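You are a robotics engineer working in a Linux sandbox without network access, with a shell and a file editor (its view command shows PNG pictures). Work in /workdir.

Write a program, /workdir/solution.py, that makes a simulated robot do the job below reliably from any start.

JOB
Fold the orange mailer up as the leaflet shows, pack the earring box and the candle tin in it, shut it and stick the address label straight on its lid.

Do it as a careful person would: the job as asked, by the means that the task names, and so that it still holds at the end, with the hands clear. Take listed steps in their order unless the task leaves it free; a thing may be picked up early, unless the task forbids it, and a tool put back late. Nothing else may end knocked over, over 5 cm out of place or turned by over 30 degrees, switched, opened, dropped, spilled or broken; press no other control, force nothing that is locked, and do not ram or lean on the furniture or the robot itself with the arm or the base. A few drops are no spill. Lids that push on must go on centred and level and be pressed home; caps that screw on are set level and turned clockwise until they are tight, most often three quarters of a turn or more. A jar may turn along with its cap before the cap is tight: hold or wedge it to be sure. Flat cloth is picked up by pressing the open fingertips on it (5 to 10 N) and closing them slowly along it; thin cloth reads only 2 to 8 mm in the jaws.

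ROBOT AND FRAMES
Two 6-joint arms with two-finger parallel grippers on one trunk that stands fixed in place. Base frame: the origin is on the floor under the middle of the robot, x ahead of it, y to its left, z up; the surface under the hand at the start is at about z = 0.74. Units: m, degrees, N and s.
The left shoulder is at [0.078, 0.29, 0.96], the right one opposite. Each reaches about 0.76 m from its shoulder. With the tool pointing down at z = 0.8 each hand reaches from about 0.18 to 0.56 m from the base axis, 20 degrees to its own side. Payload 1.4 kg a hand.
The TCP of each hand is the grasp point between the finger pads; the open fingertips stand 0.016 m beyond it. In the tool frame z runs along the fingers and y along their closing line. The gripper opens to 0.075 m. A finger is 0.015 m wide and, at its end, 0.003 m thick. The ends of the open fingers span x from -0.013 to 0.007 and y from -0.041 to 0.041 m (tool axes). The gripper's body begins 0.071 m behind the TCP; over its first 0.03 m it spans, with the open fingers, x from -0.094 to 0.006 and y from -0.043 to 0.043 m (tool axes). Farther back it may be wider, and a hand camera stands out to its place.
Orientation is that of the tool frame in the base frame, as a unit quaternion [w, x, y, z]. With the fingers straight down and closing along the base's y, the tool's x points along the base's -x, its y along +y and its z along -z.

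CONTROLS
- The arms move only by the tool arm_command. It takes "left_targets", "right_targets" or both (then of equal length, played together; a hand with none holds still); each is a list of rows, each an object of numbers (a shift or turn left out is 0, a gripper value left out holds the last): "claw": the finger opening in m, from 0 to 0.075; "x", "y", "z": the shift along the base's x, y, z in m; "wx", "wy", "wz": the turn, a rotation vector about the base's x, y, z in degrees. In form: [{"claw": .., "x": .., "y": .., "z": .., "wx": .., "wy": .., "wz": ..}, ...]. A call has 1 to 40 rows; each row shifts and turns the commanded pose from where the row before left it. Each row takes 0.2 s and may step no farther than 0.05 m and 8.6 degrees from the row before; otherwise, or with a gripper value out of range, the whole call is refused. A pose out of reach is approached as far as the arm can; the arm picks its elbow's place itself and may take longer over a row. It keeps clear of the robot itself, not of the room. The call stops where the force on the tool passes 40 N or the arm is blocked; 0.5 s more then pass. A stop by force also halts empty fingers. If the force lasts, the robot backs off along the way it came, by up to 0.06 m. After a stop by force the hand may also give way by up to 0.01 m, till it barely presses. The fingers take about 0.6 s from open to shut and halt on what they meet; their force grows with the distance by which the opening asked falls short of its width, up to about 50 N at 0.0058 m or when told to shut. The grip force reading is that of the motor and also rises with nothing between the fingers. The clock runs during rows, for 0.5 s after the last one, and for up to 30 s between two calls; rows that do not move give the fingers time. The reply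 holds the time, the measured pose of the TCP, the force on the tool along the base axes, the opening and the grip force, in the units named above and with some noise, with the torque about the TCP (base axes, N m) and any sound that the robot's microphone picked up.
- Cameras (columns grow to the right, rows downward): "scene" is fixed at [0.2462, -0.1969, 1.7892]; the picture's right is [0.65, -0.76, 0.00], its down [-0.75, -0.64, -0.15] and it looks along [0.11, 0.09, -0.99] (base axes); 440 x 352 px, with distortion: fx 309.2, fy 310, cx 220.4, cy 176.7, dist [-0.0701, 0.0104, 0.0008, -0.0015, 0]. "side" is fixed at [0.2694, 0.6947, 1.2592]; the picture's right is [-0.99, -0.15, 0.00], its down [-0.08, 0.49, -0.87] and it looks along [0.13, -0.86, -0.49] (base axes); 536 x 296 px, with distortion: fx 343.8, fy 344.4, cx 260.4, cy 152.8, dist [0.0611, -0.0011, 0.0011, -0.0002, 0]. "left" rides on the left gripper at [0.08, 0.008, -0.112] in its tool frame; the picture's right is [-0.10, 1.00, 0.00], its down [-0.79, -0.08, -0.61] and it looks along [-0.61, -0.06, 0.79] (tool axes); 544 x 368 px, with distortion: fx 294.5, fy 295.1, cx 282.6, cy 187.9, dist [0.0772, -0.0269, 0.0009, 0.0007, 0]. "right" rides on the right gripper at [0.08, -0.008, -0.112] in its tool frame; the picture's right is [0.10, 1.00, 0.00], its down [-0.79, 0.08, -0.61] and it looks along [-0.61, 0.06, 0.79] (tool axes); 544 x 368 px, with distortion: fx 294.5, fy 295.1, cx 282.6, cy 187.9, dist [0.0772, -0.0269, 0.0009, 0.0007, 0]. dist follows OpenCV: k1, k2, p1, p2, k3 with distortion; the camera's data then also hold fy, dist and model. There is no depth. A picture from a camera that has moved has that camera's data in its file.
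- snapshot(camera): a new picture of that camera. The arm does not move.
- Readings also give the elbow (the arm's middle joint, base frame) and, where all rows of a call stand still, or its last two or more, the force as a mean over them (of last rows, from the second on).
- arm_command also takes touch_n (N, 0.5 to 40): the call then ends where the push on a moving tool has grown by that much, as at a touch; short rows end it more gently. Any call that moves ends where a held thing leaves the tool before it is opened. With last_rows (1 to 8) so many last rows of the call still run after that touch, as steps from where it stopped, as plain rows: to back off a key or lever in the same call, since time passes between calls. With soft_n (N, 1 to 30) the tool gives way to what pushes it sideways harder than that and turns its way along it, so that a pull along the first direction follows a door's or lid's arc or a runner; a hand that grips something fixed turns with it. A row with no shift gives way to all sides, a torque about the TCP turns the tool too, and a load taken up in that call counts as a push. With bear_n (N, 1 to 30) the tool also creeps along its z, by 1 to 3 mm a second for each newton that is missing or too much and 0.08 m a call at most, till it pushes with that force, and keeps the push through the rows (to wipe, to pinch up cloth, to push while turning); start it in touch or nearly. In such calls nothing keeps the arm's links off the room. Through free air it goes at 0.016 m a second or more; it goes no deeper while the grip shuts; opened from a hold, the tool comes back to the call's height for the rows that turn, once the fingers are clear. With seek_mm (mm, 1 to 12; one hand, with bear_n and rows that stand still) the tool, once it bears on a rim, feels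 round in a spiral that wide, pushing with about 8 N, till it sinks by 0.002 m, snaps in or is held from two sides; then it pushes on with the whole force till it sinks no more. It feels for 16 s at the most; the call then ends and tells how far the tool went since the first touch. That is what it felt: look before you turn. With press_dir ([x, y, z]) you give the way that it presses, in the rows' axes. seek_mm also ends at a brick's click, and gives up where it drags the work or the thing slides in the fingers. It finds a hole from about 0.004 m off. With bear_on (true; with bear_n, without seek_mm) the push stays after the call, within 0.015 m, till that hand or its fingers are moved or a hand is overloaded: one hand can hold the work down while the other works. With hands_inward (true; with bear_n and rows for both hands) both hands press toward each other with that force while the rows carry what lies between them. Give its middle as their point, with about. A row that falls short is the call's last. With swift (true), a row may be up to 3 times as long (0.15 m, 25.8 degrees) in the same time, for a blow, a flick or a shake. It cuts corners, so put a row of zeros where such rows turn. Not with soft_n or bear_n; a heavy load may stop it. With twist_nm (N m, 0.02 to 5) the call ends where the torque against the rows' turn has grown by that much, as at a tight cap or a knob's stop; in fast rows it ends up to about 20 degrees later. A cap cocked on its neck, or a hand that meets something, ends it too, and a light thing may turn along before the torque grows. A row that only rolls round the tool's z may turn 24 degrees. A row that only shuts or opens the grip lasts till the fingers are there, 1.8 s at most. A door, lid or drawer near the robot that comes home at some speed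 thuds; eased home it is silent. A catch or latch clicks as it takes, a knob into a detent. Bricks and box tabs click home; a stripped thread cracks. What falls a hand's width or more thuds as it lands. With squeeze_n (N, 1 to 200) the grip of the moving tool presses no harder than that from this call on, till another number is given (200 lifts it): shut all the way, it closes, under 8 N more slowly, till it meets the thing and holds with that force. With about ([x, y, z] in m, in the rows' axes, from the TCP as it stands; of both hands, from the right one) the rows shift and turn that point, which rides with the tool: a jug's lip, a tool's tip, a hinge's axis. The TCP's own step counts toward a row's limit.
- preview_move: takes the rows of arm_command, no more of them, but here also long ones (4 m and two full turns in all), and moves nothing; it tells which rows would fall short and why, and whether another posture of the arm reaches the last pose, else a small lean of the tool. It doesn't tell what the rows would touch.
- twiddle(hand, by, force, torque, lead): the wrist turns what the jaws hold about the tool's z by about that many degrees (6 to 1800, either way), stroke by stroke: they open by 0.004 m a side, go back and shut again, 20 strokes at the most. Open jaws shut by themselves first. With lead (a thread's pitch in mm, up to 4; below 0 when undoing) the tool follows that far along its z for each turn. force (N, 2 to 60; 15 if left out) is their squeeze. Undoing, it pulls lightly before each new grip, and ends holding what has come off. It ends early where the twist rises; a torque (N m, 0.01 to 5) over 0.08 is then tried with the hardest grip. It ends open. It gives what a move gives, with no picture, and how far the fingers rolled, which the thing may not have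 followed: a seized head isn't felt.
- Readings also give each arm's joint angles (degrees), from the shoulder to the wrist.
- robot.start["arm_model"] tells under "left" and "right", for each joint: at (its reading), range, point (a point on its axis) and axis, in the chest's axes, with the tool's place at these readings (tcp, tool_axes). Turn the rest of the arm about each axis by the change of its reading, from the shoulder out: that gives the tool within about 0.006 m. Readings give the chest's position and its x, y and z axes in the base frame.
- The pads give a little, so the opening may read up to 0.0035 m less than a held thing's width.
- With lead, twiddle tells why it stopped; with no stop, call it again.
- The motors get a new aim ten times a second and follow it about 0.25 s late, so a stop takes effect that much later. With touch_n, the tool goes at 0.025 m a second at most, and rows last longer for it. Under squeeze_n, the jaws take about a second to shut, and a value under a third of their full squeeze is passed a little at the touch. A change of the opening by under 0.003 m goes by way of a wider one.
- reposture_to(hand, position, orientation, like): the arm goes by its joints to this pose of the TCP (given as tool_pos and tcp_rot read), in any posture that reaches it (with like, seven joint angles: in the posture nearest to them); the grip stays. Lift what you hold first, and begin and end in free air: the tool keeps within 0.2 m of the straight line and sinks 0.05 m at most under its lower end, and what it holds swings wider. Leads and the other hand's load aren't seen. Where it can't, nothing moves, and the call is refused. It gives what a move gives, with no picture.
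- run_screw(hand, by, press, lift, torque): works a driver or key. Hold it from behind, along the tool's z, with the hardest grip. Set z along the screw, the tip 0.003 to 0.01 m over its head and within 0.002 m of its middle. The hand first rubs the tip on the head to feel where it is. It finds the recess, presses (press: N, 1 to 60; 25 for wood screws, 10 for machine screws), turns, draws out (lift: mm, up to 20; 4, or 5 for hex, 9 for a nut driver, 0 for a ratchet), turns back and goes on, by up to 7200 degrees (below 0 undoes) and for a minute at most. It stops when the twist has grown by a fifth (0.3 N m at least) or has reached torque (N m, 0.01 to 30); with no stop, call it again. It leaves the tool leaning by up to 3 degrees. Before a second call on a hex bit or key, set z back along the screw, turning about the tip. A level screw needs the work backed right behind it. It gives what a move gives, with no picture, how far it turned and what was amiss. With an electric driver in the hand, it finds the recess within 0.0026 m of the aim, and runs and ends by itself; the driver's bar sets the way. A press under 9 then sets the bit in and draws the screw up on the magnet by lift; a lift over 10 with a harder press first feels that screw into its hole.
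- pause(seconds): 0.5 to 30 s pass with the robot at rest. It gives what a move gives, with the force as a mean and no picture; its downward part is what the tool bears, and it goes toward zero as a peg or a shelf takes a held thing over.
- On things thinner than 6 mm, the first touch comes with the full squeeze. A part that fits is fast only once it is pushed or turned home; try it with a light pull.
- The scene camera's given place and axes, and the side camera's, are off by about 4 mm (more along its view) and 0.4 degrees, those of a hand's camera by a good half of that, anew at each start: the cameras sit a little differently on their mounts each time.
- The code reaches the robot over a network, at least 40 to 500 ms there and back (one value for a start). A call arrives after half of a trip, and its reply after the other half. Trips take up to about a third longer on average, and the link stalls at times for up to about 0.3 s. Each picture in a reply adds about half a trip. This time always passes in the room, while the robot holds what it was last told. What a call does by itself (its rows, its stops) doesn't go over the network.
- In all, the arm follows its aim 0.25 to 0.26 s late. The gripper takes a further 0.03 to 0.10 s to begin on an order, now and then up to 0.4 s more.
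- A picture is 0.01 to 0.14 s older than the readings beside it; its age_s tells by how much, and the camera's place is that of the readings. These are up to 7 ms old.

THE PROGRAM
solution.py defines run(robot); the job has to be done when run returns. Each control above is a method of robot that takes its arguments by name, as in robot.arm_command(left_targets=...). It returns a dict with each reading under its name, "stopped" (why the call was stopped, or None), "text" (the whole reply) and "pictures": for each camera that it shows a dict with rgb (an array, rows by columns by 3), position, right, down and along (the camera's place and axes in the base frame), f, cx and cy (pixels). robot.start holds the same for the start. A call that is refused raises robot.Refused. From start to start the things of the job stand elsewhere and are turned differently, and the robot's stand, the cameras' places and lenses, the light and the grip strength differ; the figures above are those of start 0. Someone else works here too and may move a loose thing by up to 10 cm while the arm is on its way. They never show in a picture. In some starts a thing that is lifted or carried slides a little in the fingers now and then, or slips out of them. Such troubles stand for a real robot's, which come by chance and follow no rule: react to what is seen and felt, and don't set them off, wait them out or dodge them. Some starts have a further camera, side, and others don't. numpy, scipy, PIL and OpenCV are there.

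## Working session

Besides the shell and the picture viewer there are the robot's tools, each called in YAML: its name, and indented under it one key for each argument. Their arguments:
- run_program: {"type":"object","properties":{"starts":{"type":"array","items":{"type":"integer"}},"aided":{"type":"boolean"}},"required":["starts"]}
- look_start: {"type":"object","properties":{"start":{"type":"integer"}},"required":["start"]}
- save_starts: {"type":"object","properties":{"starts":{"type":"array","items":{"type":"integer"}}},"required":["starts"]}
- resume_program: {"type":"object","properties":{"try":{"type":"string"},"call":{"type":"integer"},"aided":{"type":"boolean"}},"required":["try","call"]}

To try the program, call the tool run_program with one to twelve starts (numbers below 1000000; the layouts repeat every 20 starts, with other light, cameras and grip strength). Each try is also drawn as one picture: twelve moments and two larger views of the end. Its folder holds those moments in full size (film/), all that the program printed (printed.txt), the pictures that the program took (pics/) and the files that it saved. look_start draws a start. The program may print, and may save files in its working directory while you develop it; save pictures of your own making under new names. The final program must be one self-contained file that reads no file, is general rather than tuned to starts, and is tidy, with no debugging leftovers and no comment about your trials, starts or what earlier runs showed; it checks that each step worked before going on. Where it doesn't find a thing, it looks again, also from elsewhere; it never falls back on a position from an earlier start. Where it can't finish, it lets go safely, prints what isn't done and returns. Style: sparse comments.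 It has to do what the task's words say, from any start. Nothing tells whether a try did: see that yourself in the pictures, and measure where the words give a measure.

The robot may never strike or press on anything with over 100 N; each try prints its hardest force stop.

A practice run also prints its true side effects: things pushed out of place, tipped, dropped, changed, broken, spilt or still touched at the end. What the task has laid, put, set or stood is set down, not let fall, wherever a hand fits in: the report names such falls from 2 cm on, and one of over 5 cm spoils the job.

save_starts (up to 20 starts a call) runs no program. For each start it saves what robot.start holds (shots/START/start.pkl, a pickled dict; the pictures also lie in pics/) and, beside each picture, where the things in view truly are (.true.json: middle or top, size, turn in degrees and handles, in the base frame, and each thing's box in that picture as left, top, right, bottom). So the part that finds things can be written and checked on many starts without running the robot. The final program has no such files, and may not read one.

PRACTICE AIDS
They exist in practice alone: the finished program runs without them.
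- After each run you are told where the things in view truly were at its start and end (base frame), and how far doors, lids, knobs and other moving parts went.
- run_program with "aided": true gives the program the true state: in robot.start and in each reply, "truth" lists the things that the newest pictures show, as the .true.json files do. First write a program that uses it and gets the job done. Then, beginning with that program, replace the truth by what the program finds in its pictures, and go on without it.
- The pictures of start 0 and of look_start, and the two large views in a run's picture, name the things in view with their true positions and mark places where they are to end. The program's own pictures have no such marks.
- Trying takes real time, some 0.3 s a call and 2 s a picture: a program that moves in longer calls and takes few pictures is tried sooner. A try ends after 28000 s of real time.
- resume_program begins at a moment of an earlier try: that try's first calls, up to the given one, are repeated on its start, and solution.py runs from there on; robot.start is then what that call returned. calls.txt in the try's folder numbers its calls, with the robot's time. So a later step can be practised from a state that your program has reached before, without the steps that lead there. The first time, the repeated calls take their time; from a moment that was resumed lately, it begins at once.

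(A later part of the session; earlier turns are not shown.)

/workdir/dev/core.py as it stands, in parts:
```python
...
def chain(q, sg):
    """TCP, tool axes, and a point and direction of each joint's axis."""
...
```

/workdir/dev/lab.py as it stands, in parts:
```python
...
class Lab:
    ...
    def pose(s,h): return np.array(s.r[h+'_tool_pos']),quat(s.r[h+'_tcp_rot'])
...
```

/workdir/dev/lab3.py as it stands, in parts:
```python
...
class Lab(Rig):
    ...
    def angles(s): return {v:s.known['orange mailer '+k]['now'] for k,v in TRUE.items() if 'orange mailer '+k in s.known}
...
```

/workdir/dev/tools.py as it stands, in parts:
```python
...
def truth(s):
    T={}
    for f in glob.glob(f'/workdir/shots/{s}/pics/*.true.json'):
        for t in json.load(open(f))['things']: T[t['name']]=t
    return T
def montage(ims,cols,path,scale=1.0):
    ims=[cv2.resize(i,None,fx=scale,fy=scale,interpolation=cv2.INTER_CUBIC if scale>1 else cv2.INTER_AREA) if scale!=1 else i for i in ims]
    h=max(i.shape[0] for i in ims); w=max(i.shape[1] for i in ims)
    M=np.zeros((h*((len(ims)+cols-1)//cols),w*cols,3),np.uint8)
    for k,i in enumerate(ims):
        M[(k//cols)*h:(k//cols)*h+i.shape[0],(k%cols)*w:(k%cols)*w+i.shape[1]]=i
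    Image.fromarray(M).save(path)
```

View /workdir/v/a.png

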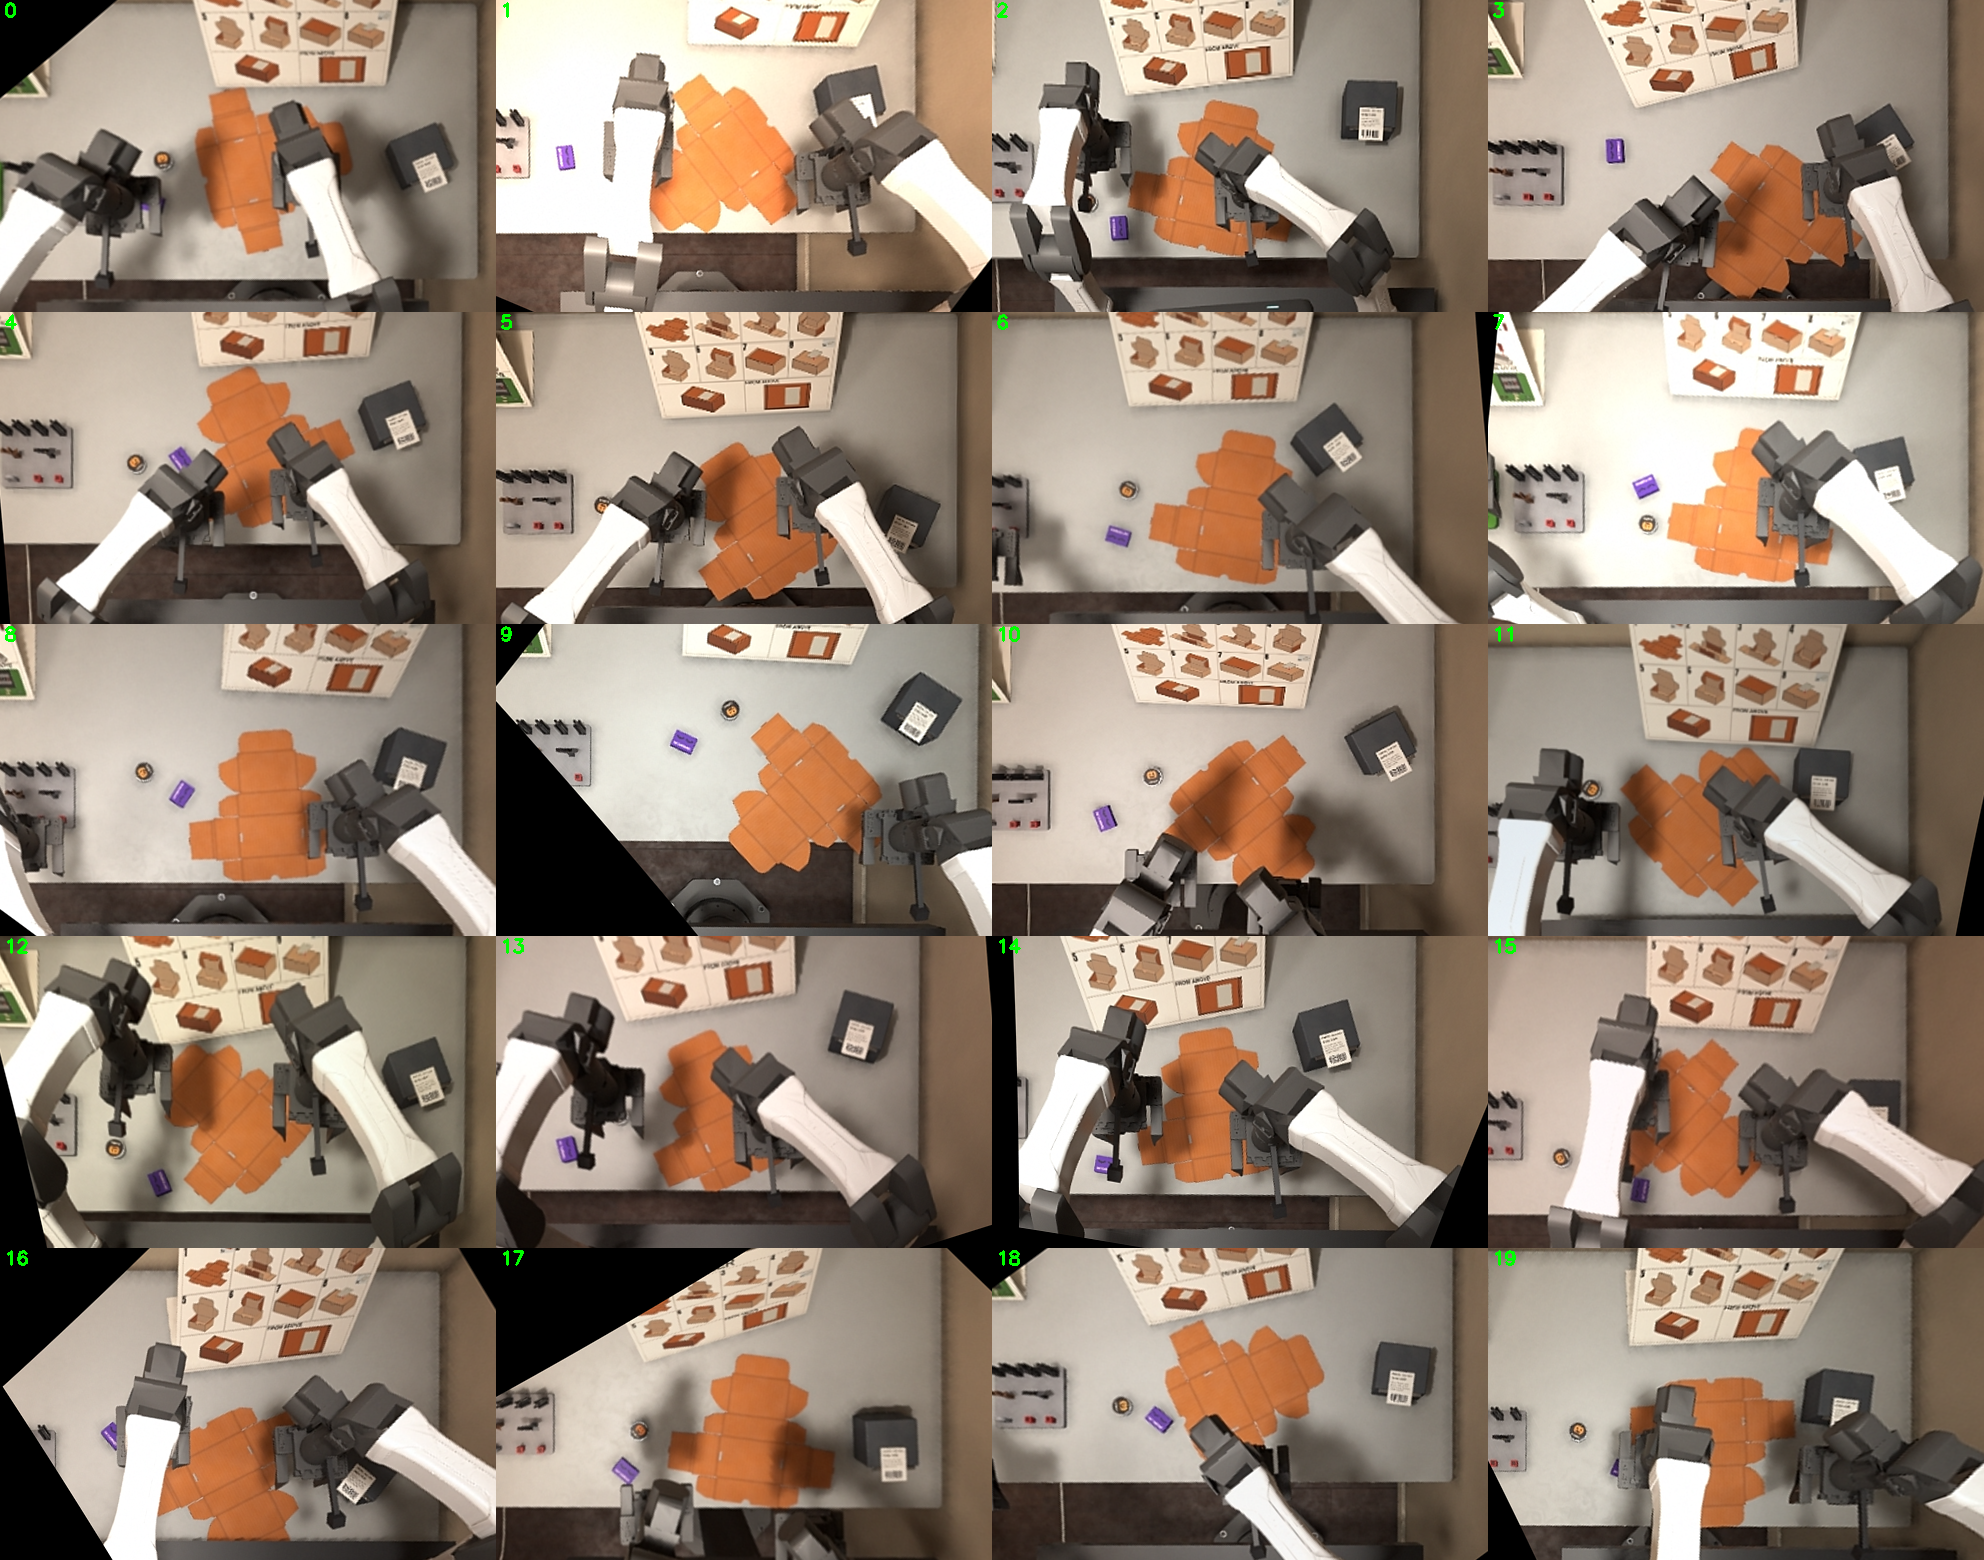

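```bash
cd /workdir; ls runs/04[0-9]_start17/pics/*.png runs/05[0-2]_start17/pics/*.png runs/02[7-9]_start17/pics/*.png runs/03*_start17/pics/*.png | sed 's/runs.//; s/_start17.pics//; s/.png//' | tr '\n' ' '; cat > dev/v1.py <<'E'
from tools import *
import sys
fs=[]
for r,c in (('040','right'),('045','left'),('046','scene'),('047','left'),('050','left')):
    g=sorted(glob.glob(f'/workdir/runs/{r}_start17/pics/*_{c}.png')); fs+=[g[0],g[-1]]
ims=[]
for f in fs[:9]:
    im=np.array(Image.open(f).convert('RGB'))
    if 'scene' not in f: im=np.ascontiguousarray(im[::-1,::-1])
    cv2.putText(im,f[14:17]+'/'+f.split('/')[-1],(4,16),0,0.6,(0,255,0),2); ims.append(im)
montage(ims,3,'/workdir/v/a.png')
E
cd dev; python v1.py
```

```text
039/171_right 039/181_side 039/182_right 039/186_side 039/187_right 039/191_side 039/192_right 040/056_side 040/057_right 040/075_side 040/076_right 040/092_side 040/093_left 040/094_right 040/115_side 040/116_right 040/135_side 040/136_right 040/141_side 040/142_right 041/117_side 041/118_right 041/136_side 041/137_right 041/142_side 041/143_right 043/122_side 043/123_right 043/128_side 043/129_right 043/141_side 043/142_right 043/146_side 043/147_right 044/149_side 044/150_right 044/157_side 044/158_right 045/167_side 045/168_right 045/169_left 045/178_side 045/179_left 045/206_side 045/207_left 045/212_side 045/213_left 045/231_side 045/232_left 046/234_left 046/254_side 046/255_scene 046/271_left 046/287_left 046/289_side 046/290_scene 046/298_side 046/299_right 046/312_side 046/313_right 046/329_side 046/330_left 047/256_side 047/257_scene 047/273_left 047/275_scene 047/276_left 047/290_left 047/292_side 047/293_scene 047/315_side 047/316_right 048/295_scene 048/296_side 048/297_scene 048/303_side 048/304_right 048/317_side 048/318_right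 048/330_side 048/331_left 048/356_side 048/357_left 048/379_side 048/380_left 049/320_right 049/340_side 049/341_left 050/342_left 050/367_side 050/368_left 050/390_side 050/391_left 051/392_left 051/393_side 051/397_right 051/403_right 051/408_right 051/410_right 051/412_right 051/414_right 051/416_right 051/417_left 051/418_side 052/419_side 052/423_left 052/426_left 052/428_left 052/430_left 052/432_left 052/434_left 052/436_left 052/438_left 052/440_left ls: cannot access 'runs/02[7-9]_start17/pics/*.png': No such file or directory
```

View /workdir/v/a.png

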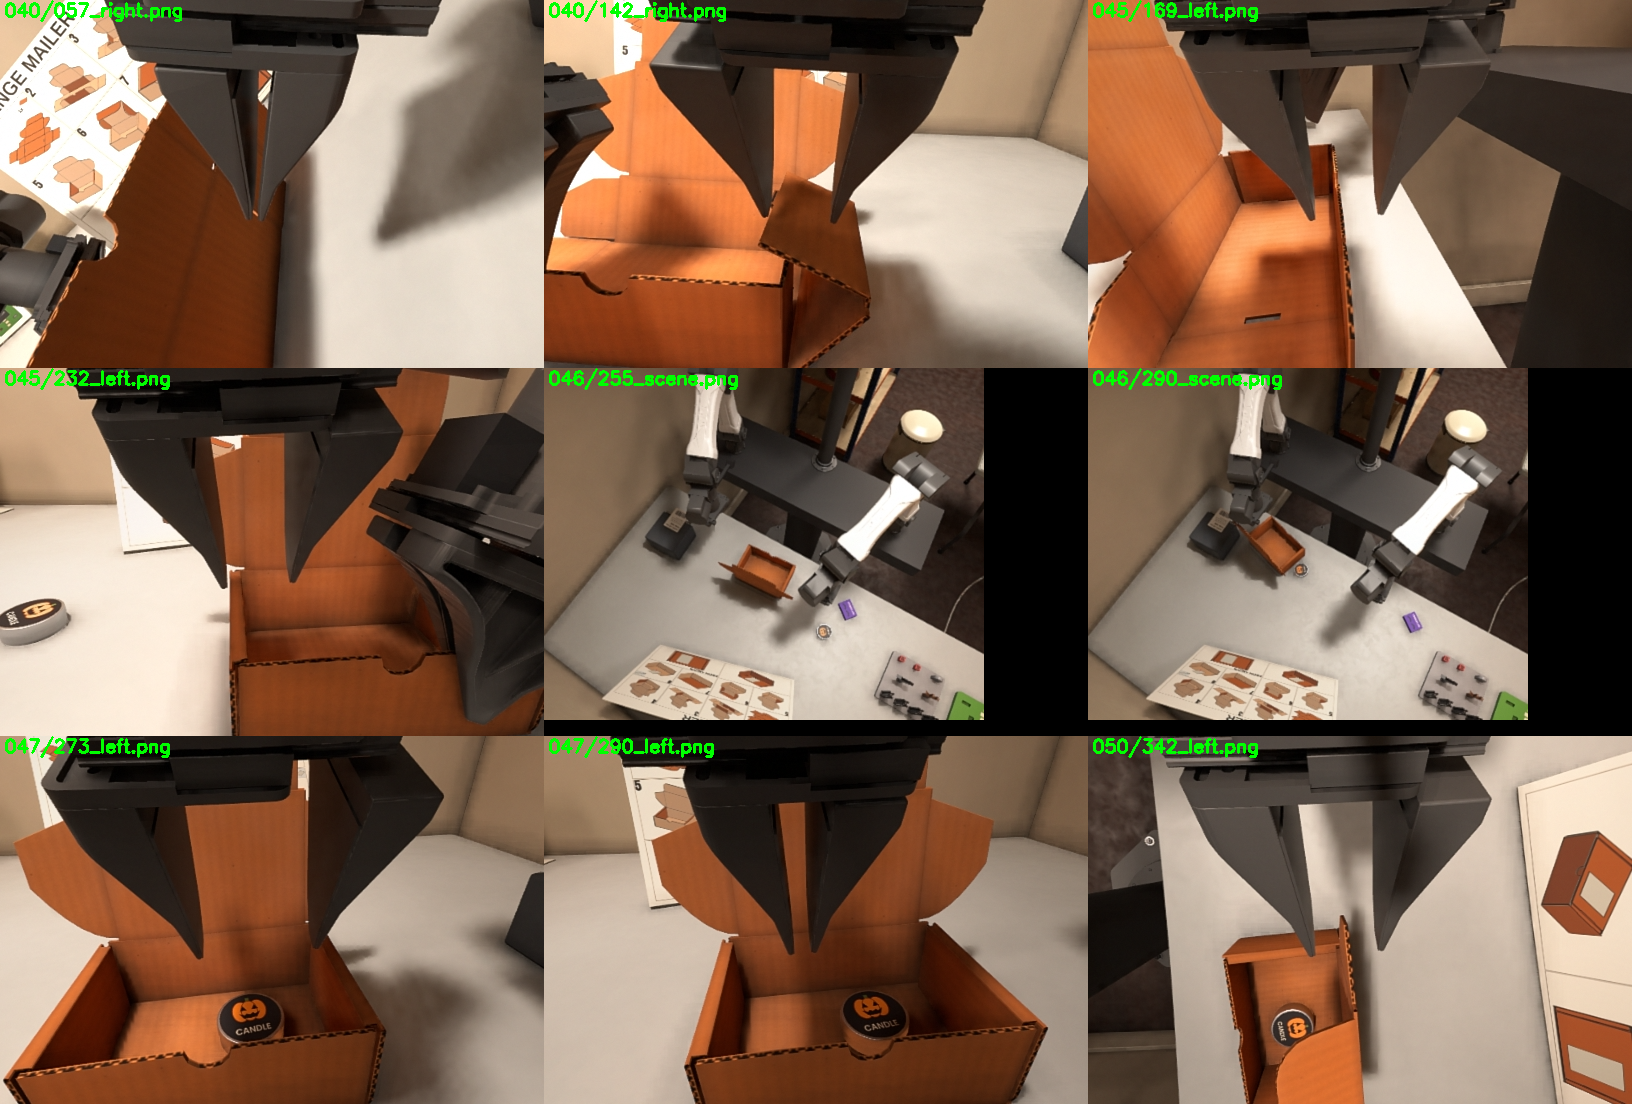

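```bash
cd /workdir/dev; cat > v1.py <<'E'
from tools import *; from core import *
np.set_printoptions(suppress=True,precision=4,linewidth=220)
for s in range(0,20):
    d=pickle.load(open(f'/workdir/shots/{s}/start.pkl','rb')); T=truth(s)
    w,x,y,z=d['right_tcp_rot']; R=Rotation.from_quat([x,y,z,w]).as_matrix(); p=d['pictures']['right']; sc=d['pictures']['scene']
    q=np.delete(d['right_joint angles'],2); 
    print(s,'z',T['orange mailer']['centre'][2],'lab',T['address label']['centre'][2] if 'address label' in T else None,'cam',(R.T@(np.array(p['position'])-d['right_tool_pos'])*1000).round(1),(R.T@p['along']).round(3),round(p['f']),p['rgb'].shape[:2],'scene',np.round(sc['position'],2),round(sc['f']),sc['rgb'].shape[:2],'side' in d['pictures'] and np.round(d['pictures']['side']['position'],2),'fk',(1000*(chain(q,-1)[0]-d['right_tool_pos'])).round(1))
print(d.keys(), {k:v for k,v in p.items() if k!='rgb'}, d['right_tcp_rot'], d['right_tool_pos'])
print({k:{a:b for a,b in v.items() if a not in('name','box')} for k,v in T.items() if not k.startswith('orange mailer ')})
E
python v1.py
```

```text
0 z 0.741 lab 0.815 cam [  79.2   -8.  -111.4] [-0.61  0.06  0.79] 294 (368, 544) scene [ 0.25 -0.2   1.79] 309 (352, 440) [0.27 0.69 1.26] fk [ 0.4 -0.   0.1]
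1 z 0.741 lab 0.815 cam [  79.4   -7.5 -111.8] [-0.61   0.059  0.79 ] 294 (368, 544) scene [0.2  0.27 1.75] 313 (352, 440) [0.16 0.9  1.11] fk [-0.1  0.3 -0.3]
2 z 0.741 lab 0.815 cam [  79.3   -7.4 -111.6] [-0.609  0.06   0.791] 294 (368, 544) scene [-0.03 -0.02  2.08] 437 (352, 440) [-0.14  1.11  1.27] fk [-0.2  0.6  0. ]
3 z 0.741 lab 0.815 cam [  79.5   -7.6 -111.8] [-0.61   0.061  0.79 ] 294 (368, 544) scene [ 0.24 -0.06  1.78] 322 (352, 440) [0.31 0.74 1.27] fk [0.2 0.3 0.4]
4 z 0.741 lab 0.815 cam [  79.8   -7.7 -111.5] [-0.611  0.061  0.789] 294 (368, 544) scene [ 0.11 -0.04  2.06] 437 (352, 440) [0.23 0.74 1.05] fk [ 0.3  0.2 -0.2]
5 z 0.741 lab 0.815 cam [  79.5   -7.3 -111.9] [-0.608  0.059  0.792] 294 (368, 544) scene [ 0.21 -0.04  1.83] 343 (352, 440) [0.67 0.84 1.11] fk [ 0.2  0.5 -0. ]
6 z 0.741 lab 0.815 cam [  79.6   -7.6 -111.7] [-0.609  0.059  0.791] 294 (368, 544) scene [0.24 0.07 1.8 ] 329 (352, 440) [0.2  0.96 1.06] fk [ 0.2  0.5 -0.2]
7 z 0.741 lab 0.815 cam [  79.2   -8.1 -111.9] [-0.608  0.059  0.792] 294 (368, 544) scene [0.09 0.03 1.8 ] 345 (352, 440) [-0.05  0.83  1.2 ] fk [0.2 0.3 0.2]
8 z 0.741 lab 0.815 cam [  79.1   -7.5 -111.5] [-0.609  0.06   0.791] 294 (368, 544) scene [0.23 0.17 1.79] 296 (352, 440) [-0.07  1.54  1.34] fk [0.7 0.2 0.1]
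9 z 0.741 lab 0.815 cam [  79.1   -7.7 -111.7] [-0.609  0.062  0.791] 294 (368, 544) scene [0.32 0.17 1.81] 359 (352, 440) [0.38 0.89 1.1 ] fk [ 0.1  0.5 -0.2]
10 z 0.741 lab 0.815 cam [  79.7   -7.9 -111.7] [-0.607  0.062  0.792] 294 (368, 544) scene [ 0.54 -0.02  1.82] 349 (352, 440) [0.2  1.19 1.18] fk [0.1 0.4 0.2]
11 z 0.741 lab 0.815 cam [  79.    -7.9 -111.8] [-0.608  0.061  0.791] 294 (368, 544) scene [0.17 0.05 1.75] 371 (352, 440) [-0.04  1.22  1.09] fk [-0.   0.1  0.1]
12 z 0.741 lab 0.815 cam [  79.8   -7.7 -111.7] [-0.61  0.06  0.79] 294 (368, 544) scene [ 0.02 -0.11  1.76] 353 (352, 440) [0.1  0.8  1.11] fk [ 0.4  0.2 -0.1]
13 z 0.741 lab 0.815 cam [  79.8   -7.7 -111.4] [-0.61   0.059  0.79 ] 294 (368, 544) scene [ 0.09 -0.07  1.74] 338 (352, 440) [0.14 0.91 1.06] fk [-0.1  0.3  0.1]
14 z 0.741 lab 0.815 cam [  79.5   -8.1 -111.6] [-0.609  0.057  0.791] 294 (368, 544) scene [0.1  0.06 1.72] 408 (352, 440) [0.14 0.85 1.1 ] fk [ 0.3  0.2 -0.2]
15 z 0.741 lab 0.815 cam [  79.6   -7.5 -111.7] [-0.609  0.059  0.791] 294 (368, 544) scene [0.09 0.22 1.78] 301 (352, 440) [-0.15  1.19  1.18] fk [0.2 0.7 0.3]
16 z 0.741 lab 0.815 cam [  79.1   -7.8 -111.6] [-0.609  0.062  0.791] 294 (368, 544) scene [0.12 0.28 1.75] 380 (352, 440) [0.23 0.88 1.21] fk [ 0.2 -0.2  0.2]
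17 z 0.741 lab 0.815 cam [  79.6   -7.5 -111.8] [-0.608  0.061  0.791] 294 (368, 544) scene [0.68 0.19 1.77] 324 (352, 440) [0.03 0.76 1.19] fk [-0.  -0.1 -0. ]
18 z 0.741 lab 0.815 cam [  79.1   -8.2 -111.4] [-0.609  0.06   0.791] 294 (368, 544) scene [ 0.28 -0.19  1.84] 326 (352, 440) [0.61 0.97 1.09] fk [ 0.3  0.2 -0.3]
19 z 0.741 lab 0.815 cam [  79.7   -7.8 -111.8] [-0.609  0.06   0.791] 294 (368, 544) scene [0.25 0.38 1.69] 287 (352, 440) [-0.04  0.76  1.19] fk [ 0.2  0.1 -0.1]
dict_keys(['stopped', 'text', 't', 'left_tool_pos', 'left_tcp_rot', 'left_wrist_force', 'left_wrist_torque', 'left_opening', 'left_gripper_force', 'left_joint angles', 'left_elbow', 'right_tool_pos', 'right_tcp_rot', 'right_wrist_force', 'right_wrist_torque', 'right_opening', 'right_gripper_force', 'right_joint angles', 'right_elbow', 'chest position', 'chest axes', 'pictures', 'arm_model']) {'position': array([ 0.1868, -0.0677,  1.0665]), 'right': array([-0.1035,  0.9946, -0.0007]), 'down': array([0.7828, 0.0819, 0.6169]), 'along': array([ 0.6136,  0.0633, -0.7871]), 'f': 294.5, 'cx': 282.6, 'cy': 187.9, 'fy': 295.1, 'dist': array([ 0.0772, -0.0269,  0.0009,  0.0007,  0.    ]), 'model': 'radial', 'age_s': 0.04} [0.003, -0.003, 1.0, 0.0] [0.2671, -0.0594, 0.9552]
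{'orange mailer': {'centre': [0.467, 0.064, 0.741], 'size': [0.166, 0.103, 0.003], 'yaw': 93.0, 'tilt': 0, 'foot_top_z': [0.74, 0.743]}, 'earring box': {'centre': [0.345, 0.287, 0.748], 'size': [0.056, 0.04, 0.017], 'yaw': -114.0, 'tilt': 0, 'foot_top_z': [0.74, 0.757]}, 'candle tin': {'centre': [0.44, 0.401, 0.748], 'size': [0.047, 0.047, 0.017], 'yaw': -119.0, 'tilt': 0, 'foot_top_z': [0.74, 0.757]}, 'address label': {'centre': [0.467, -0.214, 0.815], 'size': [0.056, 0.076, 0.0], 'yaw': -97.0, 'tilt': 0, 'foot_top_z': [0.815, 0.816]}}
```

```bash
mkdir -p /workdir/src; cd /workdir/src; cat > core.py <<'E'
"""Folds the mailer, packs it, shuts it and labels it.

Lengths are in mm and angles in degrees. The world frame is the robot's base frame lifted to the table top.
"""
import heapq
import re

import cv2
import numpy as np
from scipy.ndimage import map_coordinates
from scipy.optimize import least_squares
from scipy.spatial.transform import Rotation

TABLE = np.array([0, 0, 740.0])
HANDS = ('left', 'right')
SIDE = {'left': 1, 'right': -1}
EYE = np.eye(3)


class Trouble(Exception):
    pass


# ---------------------------------------------------------------- geometry

def rx(a):
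    c, s = np.cos(np.radians(a)), np.sin(np.radians(a))
    return np.array([[1, 0, 0], [0, c, -s], [0, s, c]])


def ry(a):
    c, s = np.cos(np.radians(a)), np.sin(np.radians(a))
    return np.array([[c, 0, s], [0, 1, 0], [-s, 0, c]])


def rz(a):
    c, s = np.cos(np.radians(a)), np.sin(np.radians(a))
    return np.array([[c, -s, 0], [s, c, 0], [0, 0, 1]])


def turn(v):
    return cv2.Rodrigues(np.radians(np.asarray(v, float)))[0]


def unturn(R):
    return np.degrees(Rotation.from_matrix(R).as_rotvec())


def wrap(a):
    return (a + 180) % 360 - 180


def polar(r, a):
    return r * np.array([np.cos(np.radians(a)), np.sin(np.radians(a))])


def heading(v):
    return np.degrees(np.arctan2(v[1], v[0]))


def norm(v):
    return np.sqrt(np.sum(np.square(v), -1))


def place(pose):
    """Axes and origin of a pose (x, y, yaw) on the table."""
    return rz(pose[2]), np.array([pose[0], pose[1], 0.0])


DOWN = np.diag([-1.0, 1.0, -1.0])


def tilt(az, pitch=0, roll=0):
    """Tool down, its slanted side facing az degrees left of +y; pitch tips it that way, roll to its left."""
    return rz(90 + az) @ ry(-pitch) @ rx(roll) @ DOWN


def lean(az, x, y):
    """Tool down, its slanted side facing az, with its body leaning toward +x and +y by these angles."""
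    return turn((-y, x, 0)) @ tilt(az)


# ---------------------------------------------------------------- arms

LIMITS = np.array([[-148, 173], [-88, 118], [2, 175], [-88, 88], [2, 178], [-118, 118]], float)
STIFFNESS = np.array([85, 85, 85, 15, 15, 12.0]) * 1000
DEAD_BAND = np.array([0.27, 0.75, 0.46, 0.42, 0.42, 0.42])
SHOULDER = np.array([60, 300, 220.9])
UPPER, FORE, WRIST, BEND = 264, 252.5, 74.4, 13.65
FLANGE = np.array([44, 0, 166.3])
TIP = np.array([-1, 0, 16.0])


def chain(q, sg):
    """TCP, tool axes, and a point and direction of each joint's axis."""
    o = SHOULDER * [1, sg, 1]
    R = rz(-sg * q[0])
    points, axes = [o], [np.array([0, 0, -sg * 1.0])]
    for step, angle in (((20, 0, 0), q[1]), ((0, 0, UPPER), q[2] - BEND), ((0, 0, FORE), q[3] + BEND)):
        o = o + R @ step
        points.append(o)
        axes.append(R[:, 1])
        R = R @ ry(angle)
    o = o + WRIST * R[:, 2]
    axes.append(-sg * R[:, 0])
    R = R @ rx(-sg * (q[4] - 90))
    axes.append(-sg * R[:, 2])
    R = R @ rz(-sg * q[5])
    return o + R @ FLANGE, R, np.array(points + [o, o]), np.array(axes)


def solve(p, R, sg):
    """Joint angles for a TCP pose, and the room left to the limits (mm of stretch or degrees)."""
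    w = p - R @ FLANGE - SHOULDER * [1, sg, 1]
    az = heading(w)
    M = rz(-az) @ R
    pitch = np.arctan2(M[0, 2], M[2, 2]) % (2 * np.pi)
    r = np.hypot(w[0], w[1]) - 20 - WRIST * np.sin(pitch)
    z = w[2] - WRIST * np.cos(pitch)
    e = np.arccos(min(1, max(-1, (r * r + z * z - UPPER ** 2 - FORE ** 2) / (2 * UPPER * FORE))))
    q2 = np.degrees(np.arctan2(r, z) - np.arctan2(FORE * np.sin(e), UPPER + FORE * np.cos(e)))
    q3 = np.degrees(e) + BEND
    q = np.array([-sg * az, q2, q3, np.degrees(pitch) - q2 - q3,
                  90 + sg * np.degrees(np.arcsin(min(1, max(-1, M[1, 2])))),
                  -sg * np.degrees(np.arctan2(M[1, 0], M[1, 1]))])
    return q, min((q - LIMITS[:, 0]).min(), (LIMITS[:, 1] - q).min(), UPPER + FORE - np.hypot(r, z))


def weight(q, sg):
    """The torque of the arm's own weight on each joint (N m)."""
    _, R, J, axes = chain(q, sg)
    centres = np.array([J[1], (J[1] + J[2]) / 2, (J[2] + J[3]) / 2, (J[3] + J[4]) / 2, J[4] + 20 * R[:, 2],
                        J[4] + R @ [10, 0, 80]])
    mass = np.array([0, 1.3, 1.0, 0.45, 0.35, 0.65])
    arm = np.triu(np.tile(mass, (6, 1))) @ centres - np.cumsum(mass[::-1])[::-1, None] * J
    return 9.81e-3 * (arm[:, 0] * axes[:, 1] - arm[:, 1] * axes[:, 0])
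E
cat > card.py <<'E'
from core import *

# ---------------------------------------------------------------- the mailer (x right, y toward the lid)

CARD = 3.0


def _both(half):
    return half + [(-x, y) for x, y in half[::-1]]


def _panels():
    """name: (parent, a point of its crease, the crease's axis, outline in the flat blank)"""
    ear = [(79.8, 55), (124.5, 55), (127, 57.5), (127, 91), (103, 105), (79.8, 107)]
    panels = {
        'base': (None, (0, 0), (0, 0), _both([(83.2, -51.5), (83.2, 51.5)])),
        'front': ('base', (0, -51.5), (-1, 0),
                  _both([(2, -98.7), (7.5, -101.5), (11, -109.5), (79.8, -109.5), (79.8, -51.5)])),
        'back': ('base', (0, 51.5), (1, 0), _both([(79.8, 51.5), (79.8, 109.3)])),
        'lid': ('back', (0, 109.3), (1, 0), _both([(72, 109.3), (72, 209)])),
        'flap': ('lid', (0, 209), (1, 0), _both([(67, 209), (67, 243), (65.5, 250), (61, 256.5), (54, 260), (48, 261)])),
    }
    for s, end in ((1, '+'), (-1, '-')):
        for name, parent, x, outline in (
                ('outer', 'base', 83.2, [(83.2, -53), (141.2, -53), (141.2, 53), (83.2, 53)]),
                ('top', 'outer' + end, 141.2, [(141.2, -48.7), (148, -48.7), (148, 48.7), (141.2, 48.7)]),
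                ('inner', 'top' + end, 148, [(148, -48.5), (204.5, -46), (204.5, -11), (207, -9), (207, 9), (204.5, 11),
                                             (204.5, 46), (148, 48.5)]),
                ('front ear', 'front', 79.8, [(x, -y) for x, y in ear[::-1]]),
                ('back ear', 'back', 79.8, ear),
                ('wing', 'lid', 72, [(72, 111), (80, 112.5), (88, 116), (97, 122.5), (105, 131), (113, 142), (121, 154),
                                     (121, 185), (72, 201.5)])):
            panels[name + end] = parent, (s * x, 0), (0, -s), [(s * x, y) for x, y in outline[::s]]
    return {n: (p, np.r_[o, CARD / 2], np.r_[a, 0.0], np.c_[np.array(v), np.full(len(v), CARD / 2)])
            for n, (p, o, a, v) in panels.items()}


PANELS = _panels()
NAMES = list(PANELS)


def fold(angles, R=EYE, t=np.zeros(3)):
    """Each panel's rotation and shift from the flat blank, for these crease angles and this pose of the base."""
    frames = {'base': (R, t)}
    for name, (parent, origin, axis, _) in PANELS.items():
        if parent:
            Rp, tp = frames[parent]
            Rc = Rp @ turn(axis * angles[name]) if angles.get(name) else Rp
            frames[name] = Rc, tp + (Rp - Rc) @ origin
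    return frames


def panel_boxes(frames):
    """Bounding boxes (axes, centre, half size) of the panels."""
    boxes = []
    for name, (R, t) in frames.items():
        low, high = PANELS[name][3].min(0), PANELS[name][3].max(0)
        boxes.append((R, R @ (low + high) / 2 + t, (high - low + [0, 0, CARD]) / 2))
    return boxes
E
cd /workdir/dev; python - <<'E'
import pickle,numpy as np
from tools import *
for s in (17,1,9,16,7):
    V=pickle.load(open(f'/workdir/runs/053_start{s}/views.pkl','rb')); print(s,len(V),[v['cam'][0] for v in V])
ims=[]
for s in (1,9):
    V=pickle.load(open(f'/workdir/runs/053_start{s}/views.pkl','rb'))
    ims+=[v['pic']['rgb'] for v in V[:3]+V[4:20:2][:7]]
montage(ims,5,'/workdir/v/a.png',0.7)
E
```

```text
17 21 ['s', 'l', 'r', 'l', 'l', 'l', 'l', 'l', 'l', 'l', 'l', 'l', 'r', 'r', 'r', 'r', 'r', 'r', 'r', 'r', 'r']
1 21 ['s', 'l', 'r', 'l', 'l', 'l', 'l', 'l', 'l', 'l', 'l', 'l', 'r', 'r', 'r', 'r', 'r', 'r', 'r', 'r', 'r']
9 21 ['s', 'l', 'r', 'l', 'l', 'l', 'l', 'l', 'l', 'l', 'l', 'l', 'r', 'r', 'r', 'r', 'r', 'r', 'r', 'r', 'r']
16 21 ['s', 'l', 'r', 'l', 'l', 'l', 'l', 'l', 'l', 'l', 'l', 'l', 'r', 'r', 'r', 'r', 'r', 'r', 'r', 'r', 'r']
7 21 ['s', 'l', 'r', 'l', 'l', 'l', 'l', 'l', 'l', 'l', 'l', 'l', 'r', 'r', 'r', 'r', 'r', 'r', 'r', 'r', 'r']
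```

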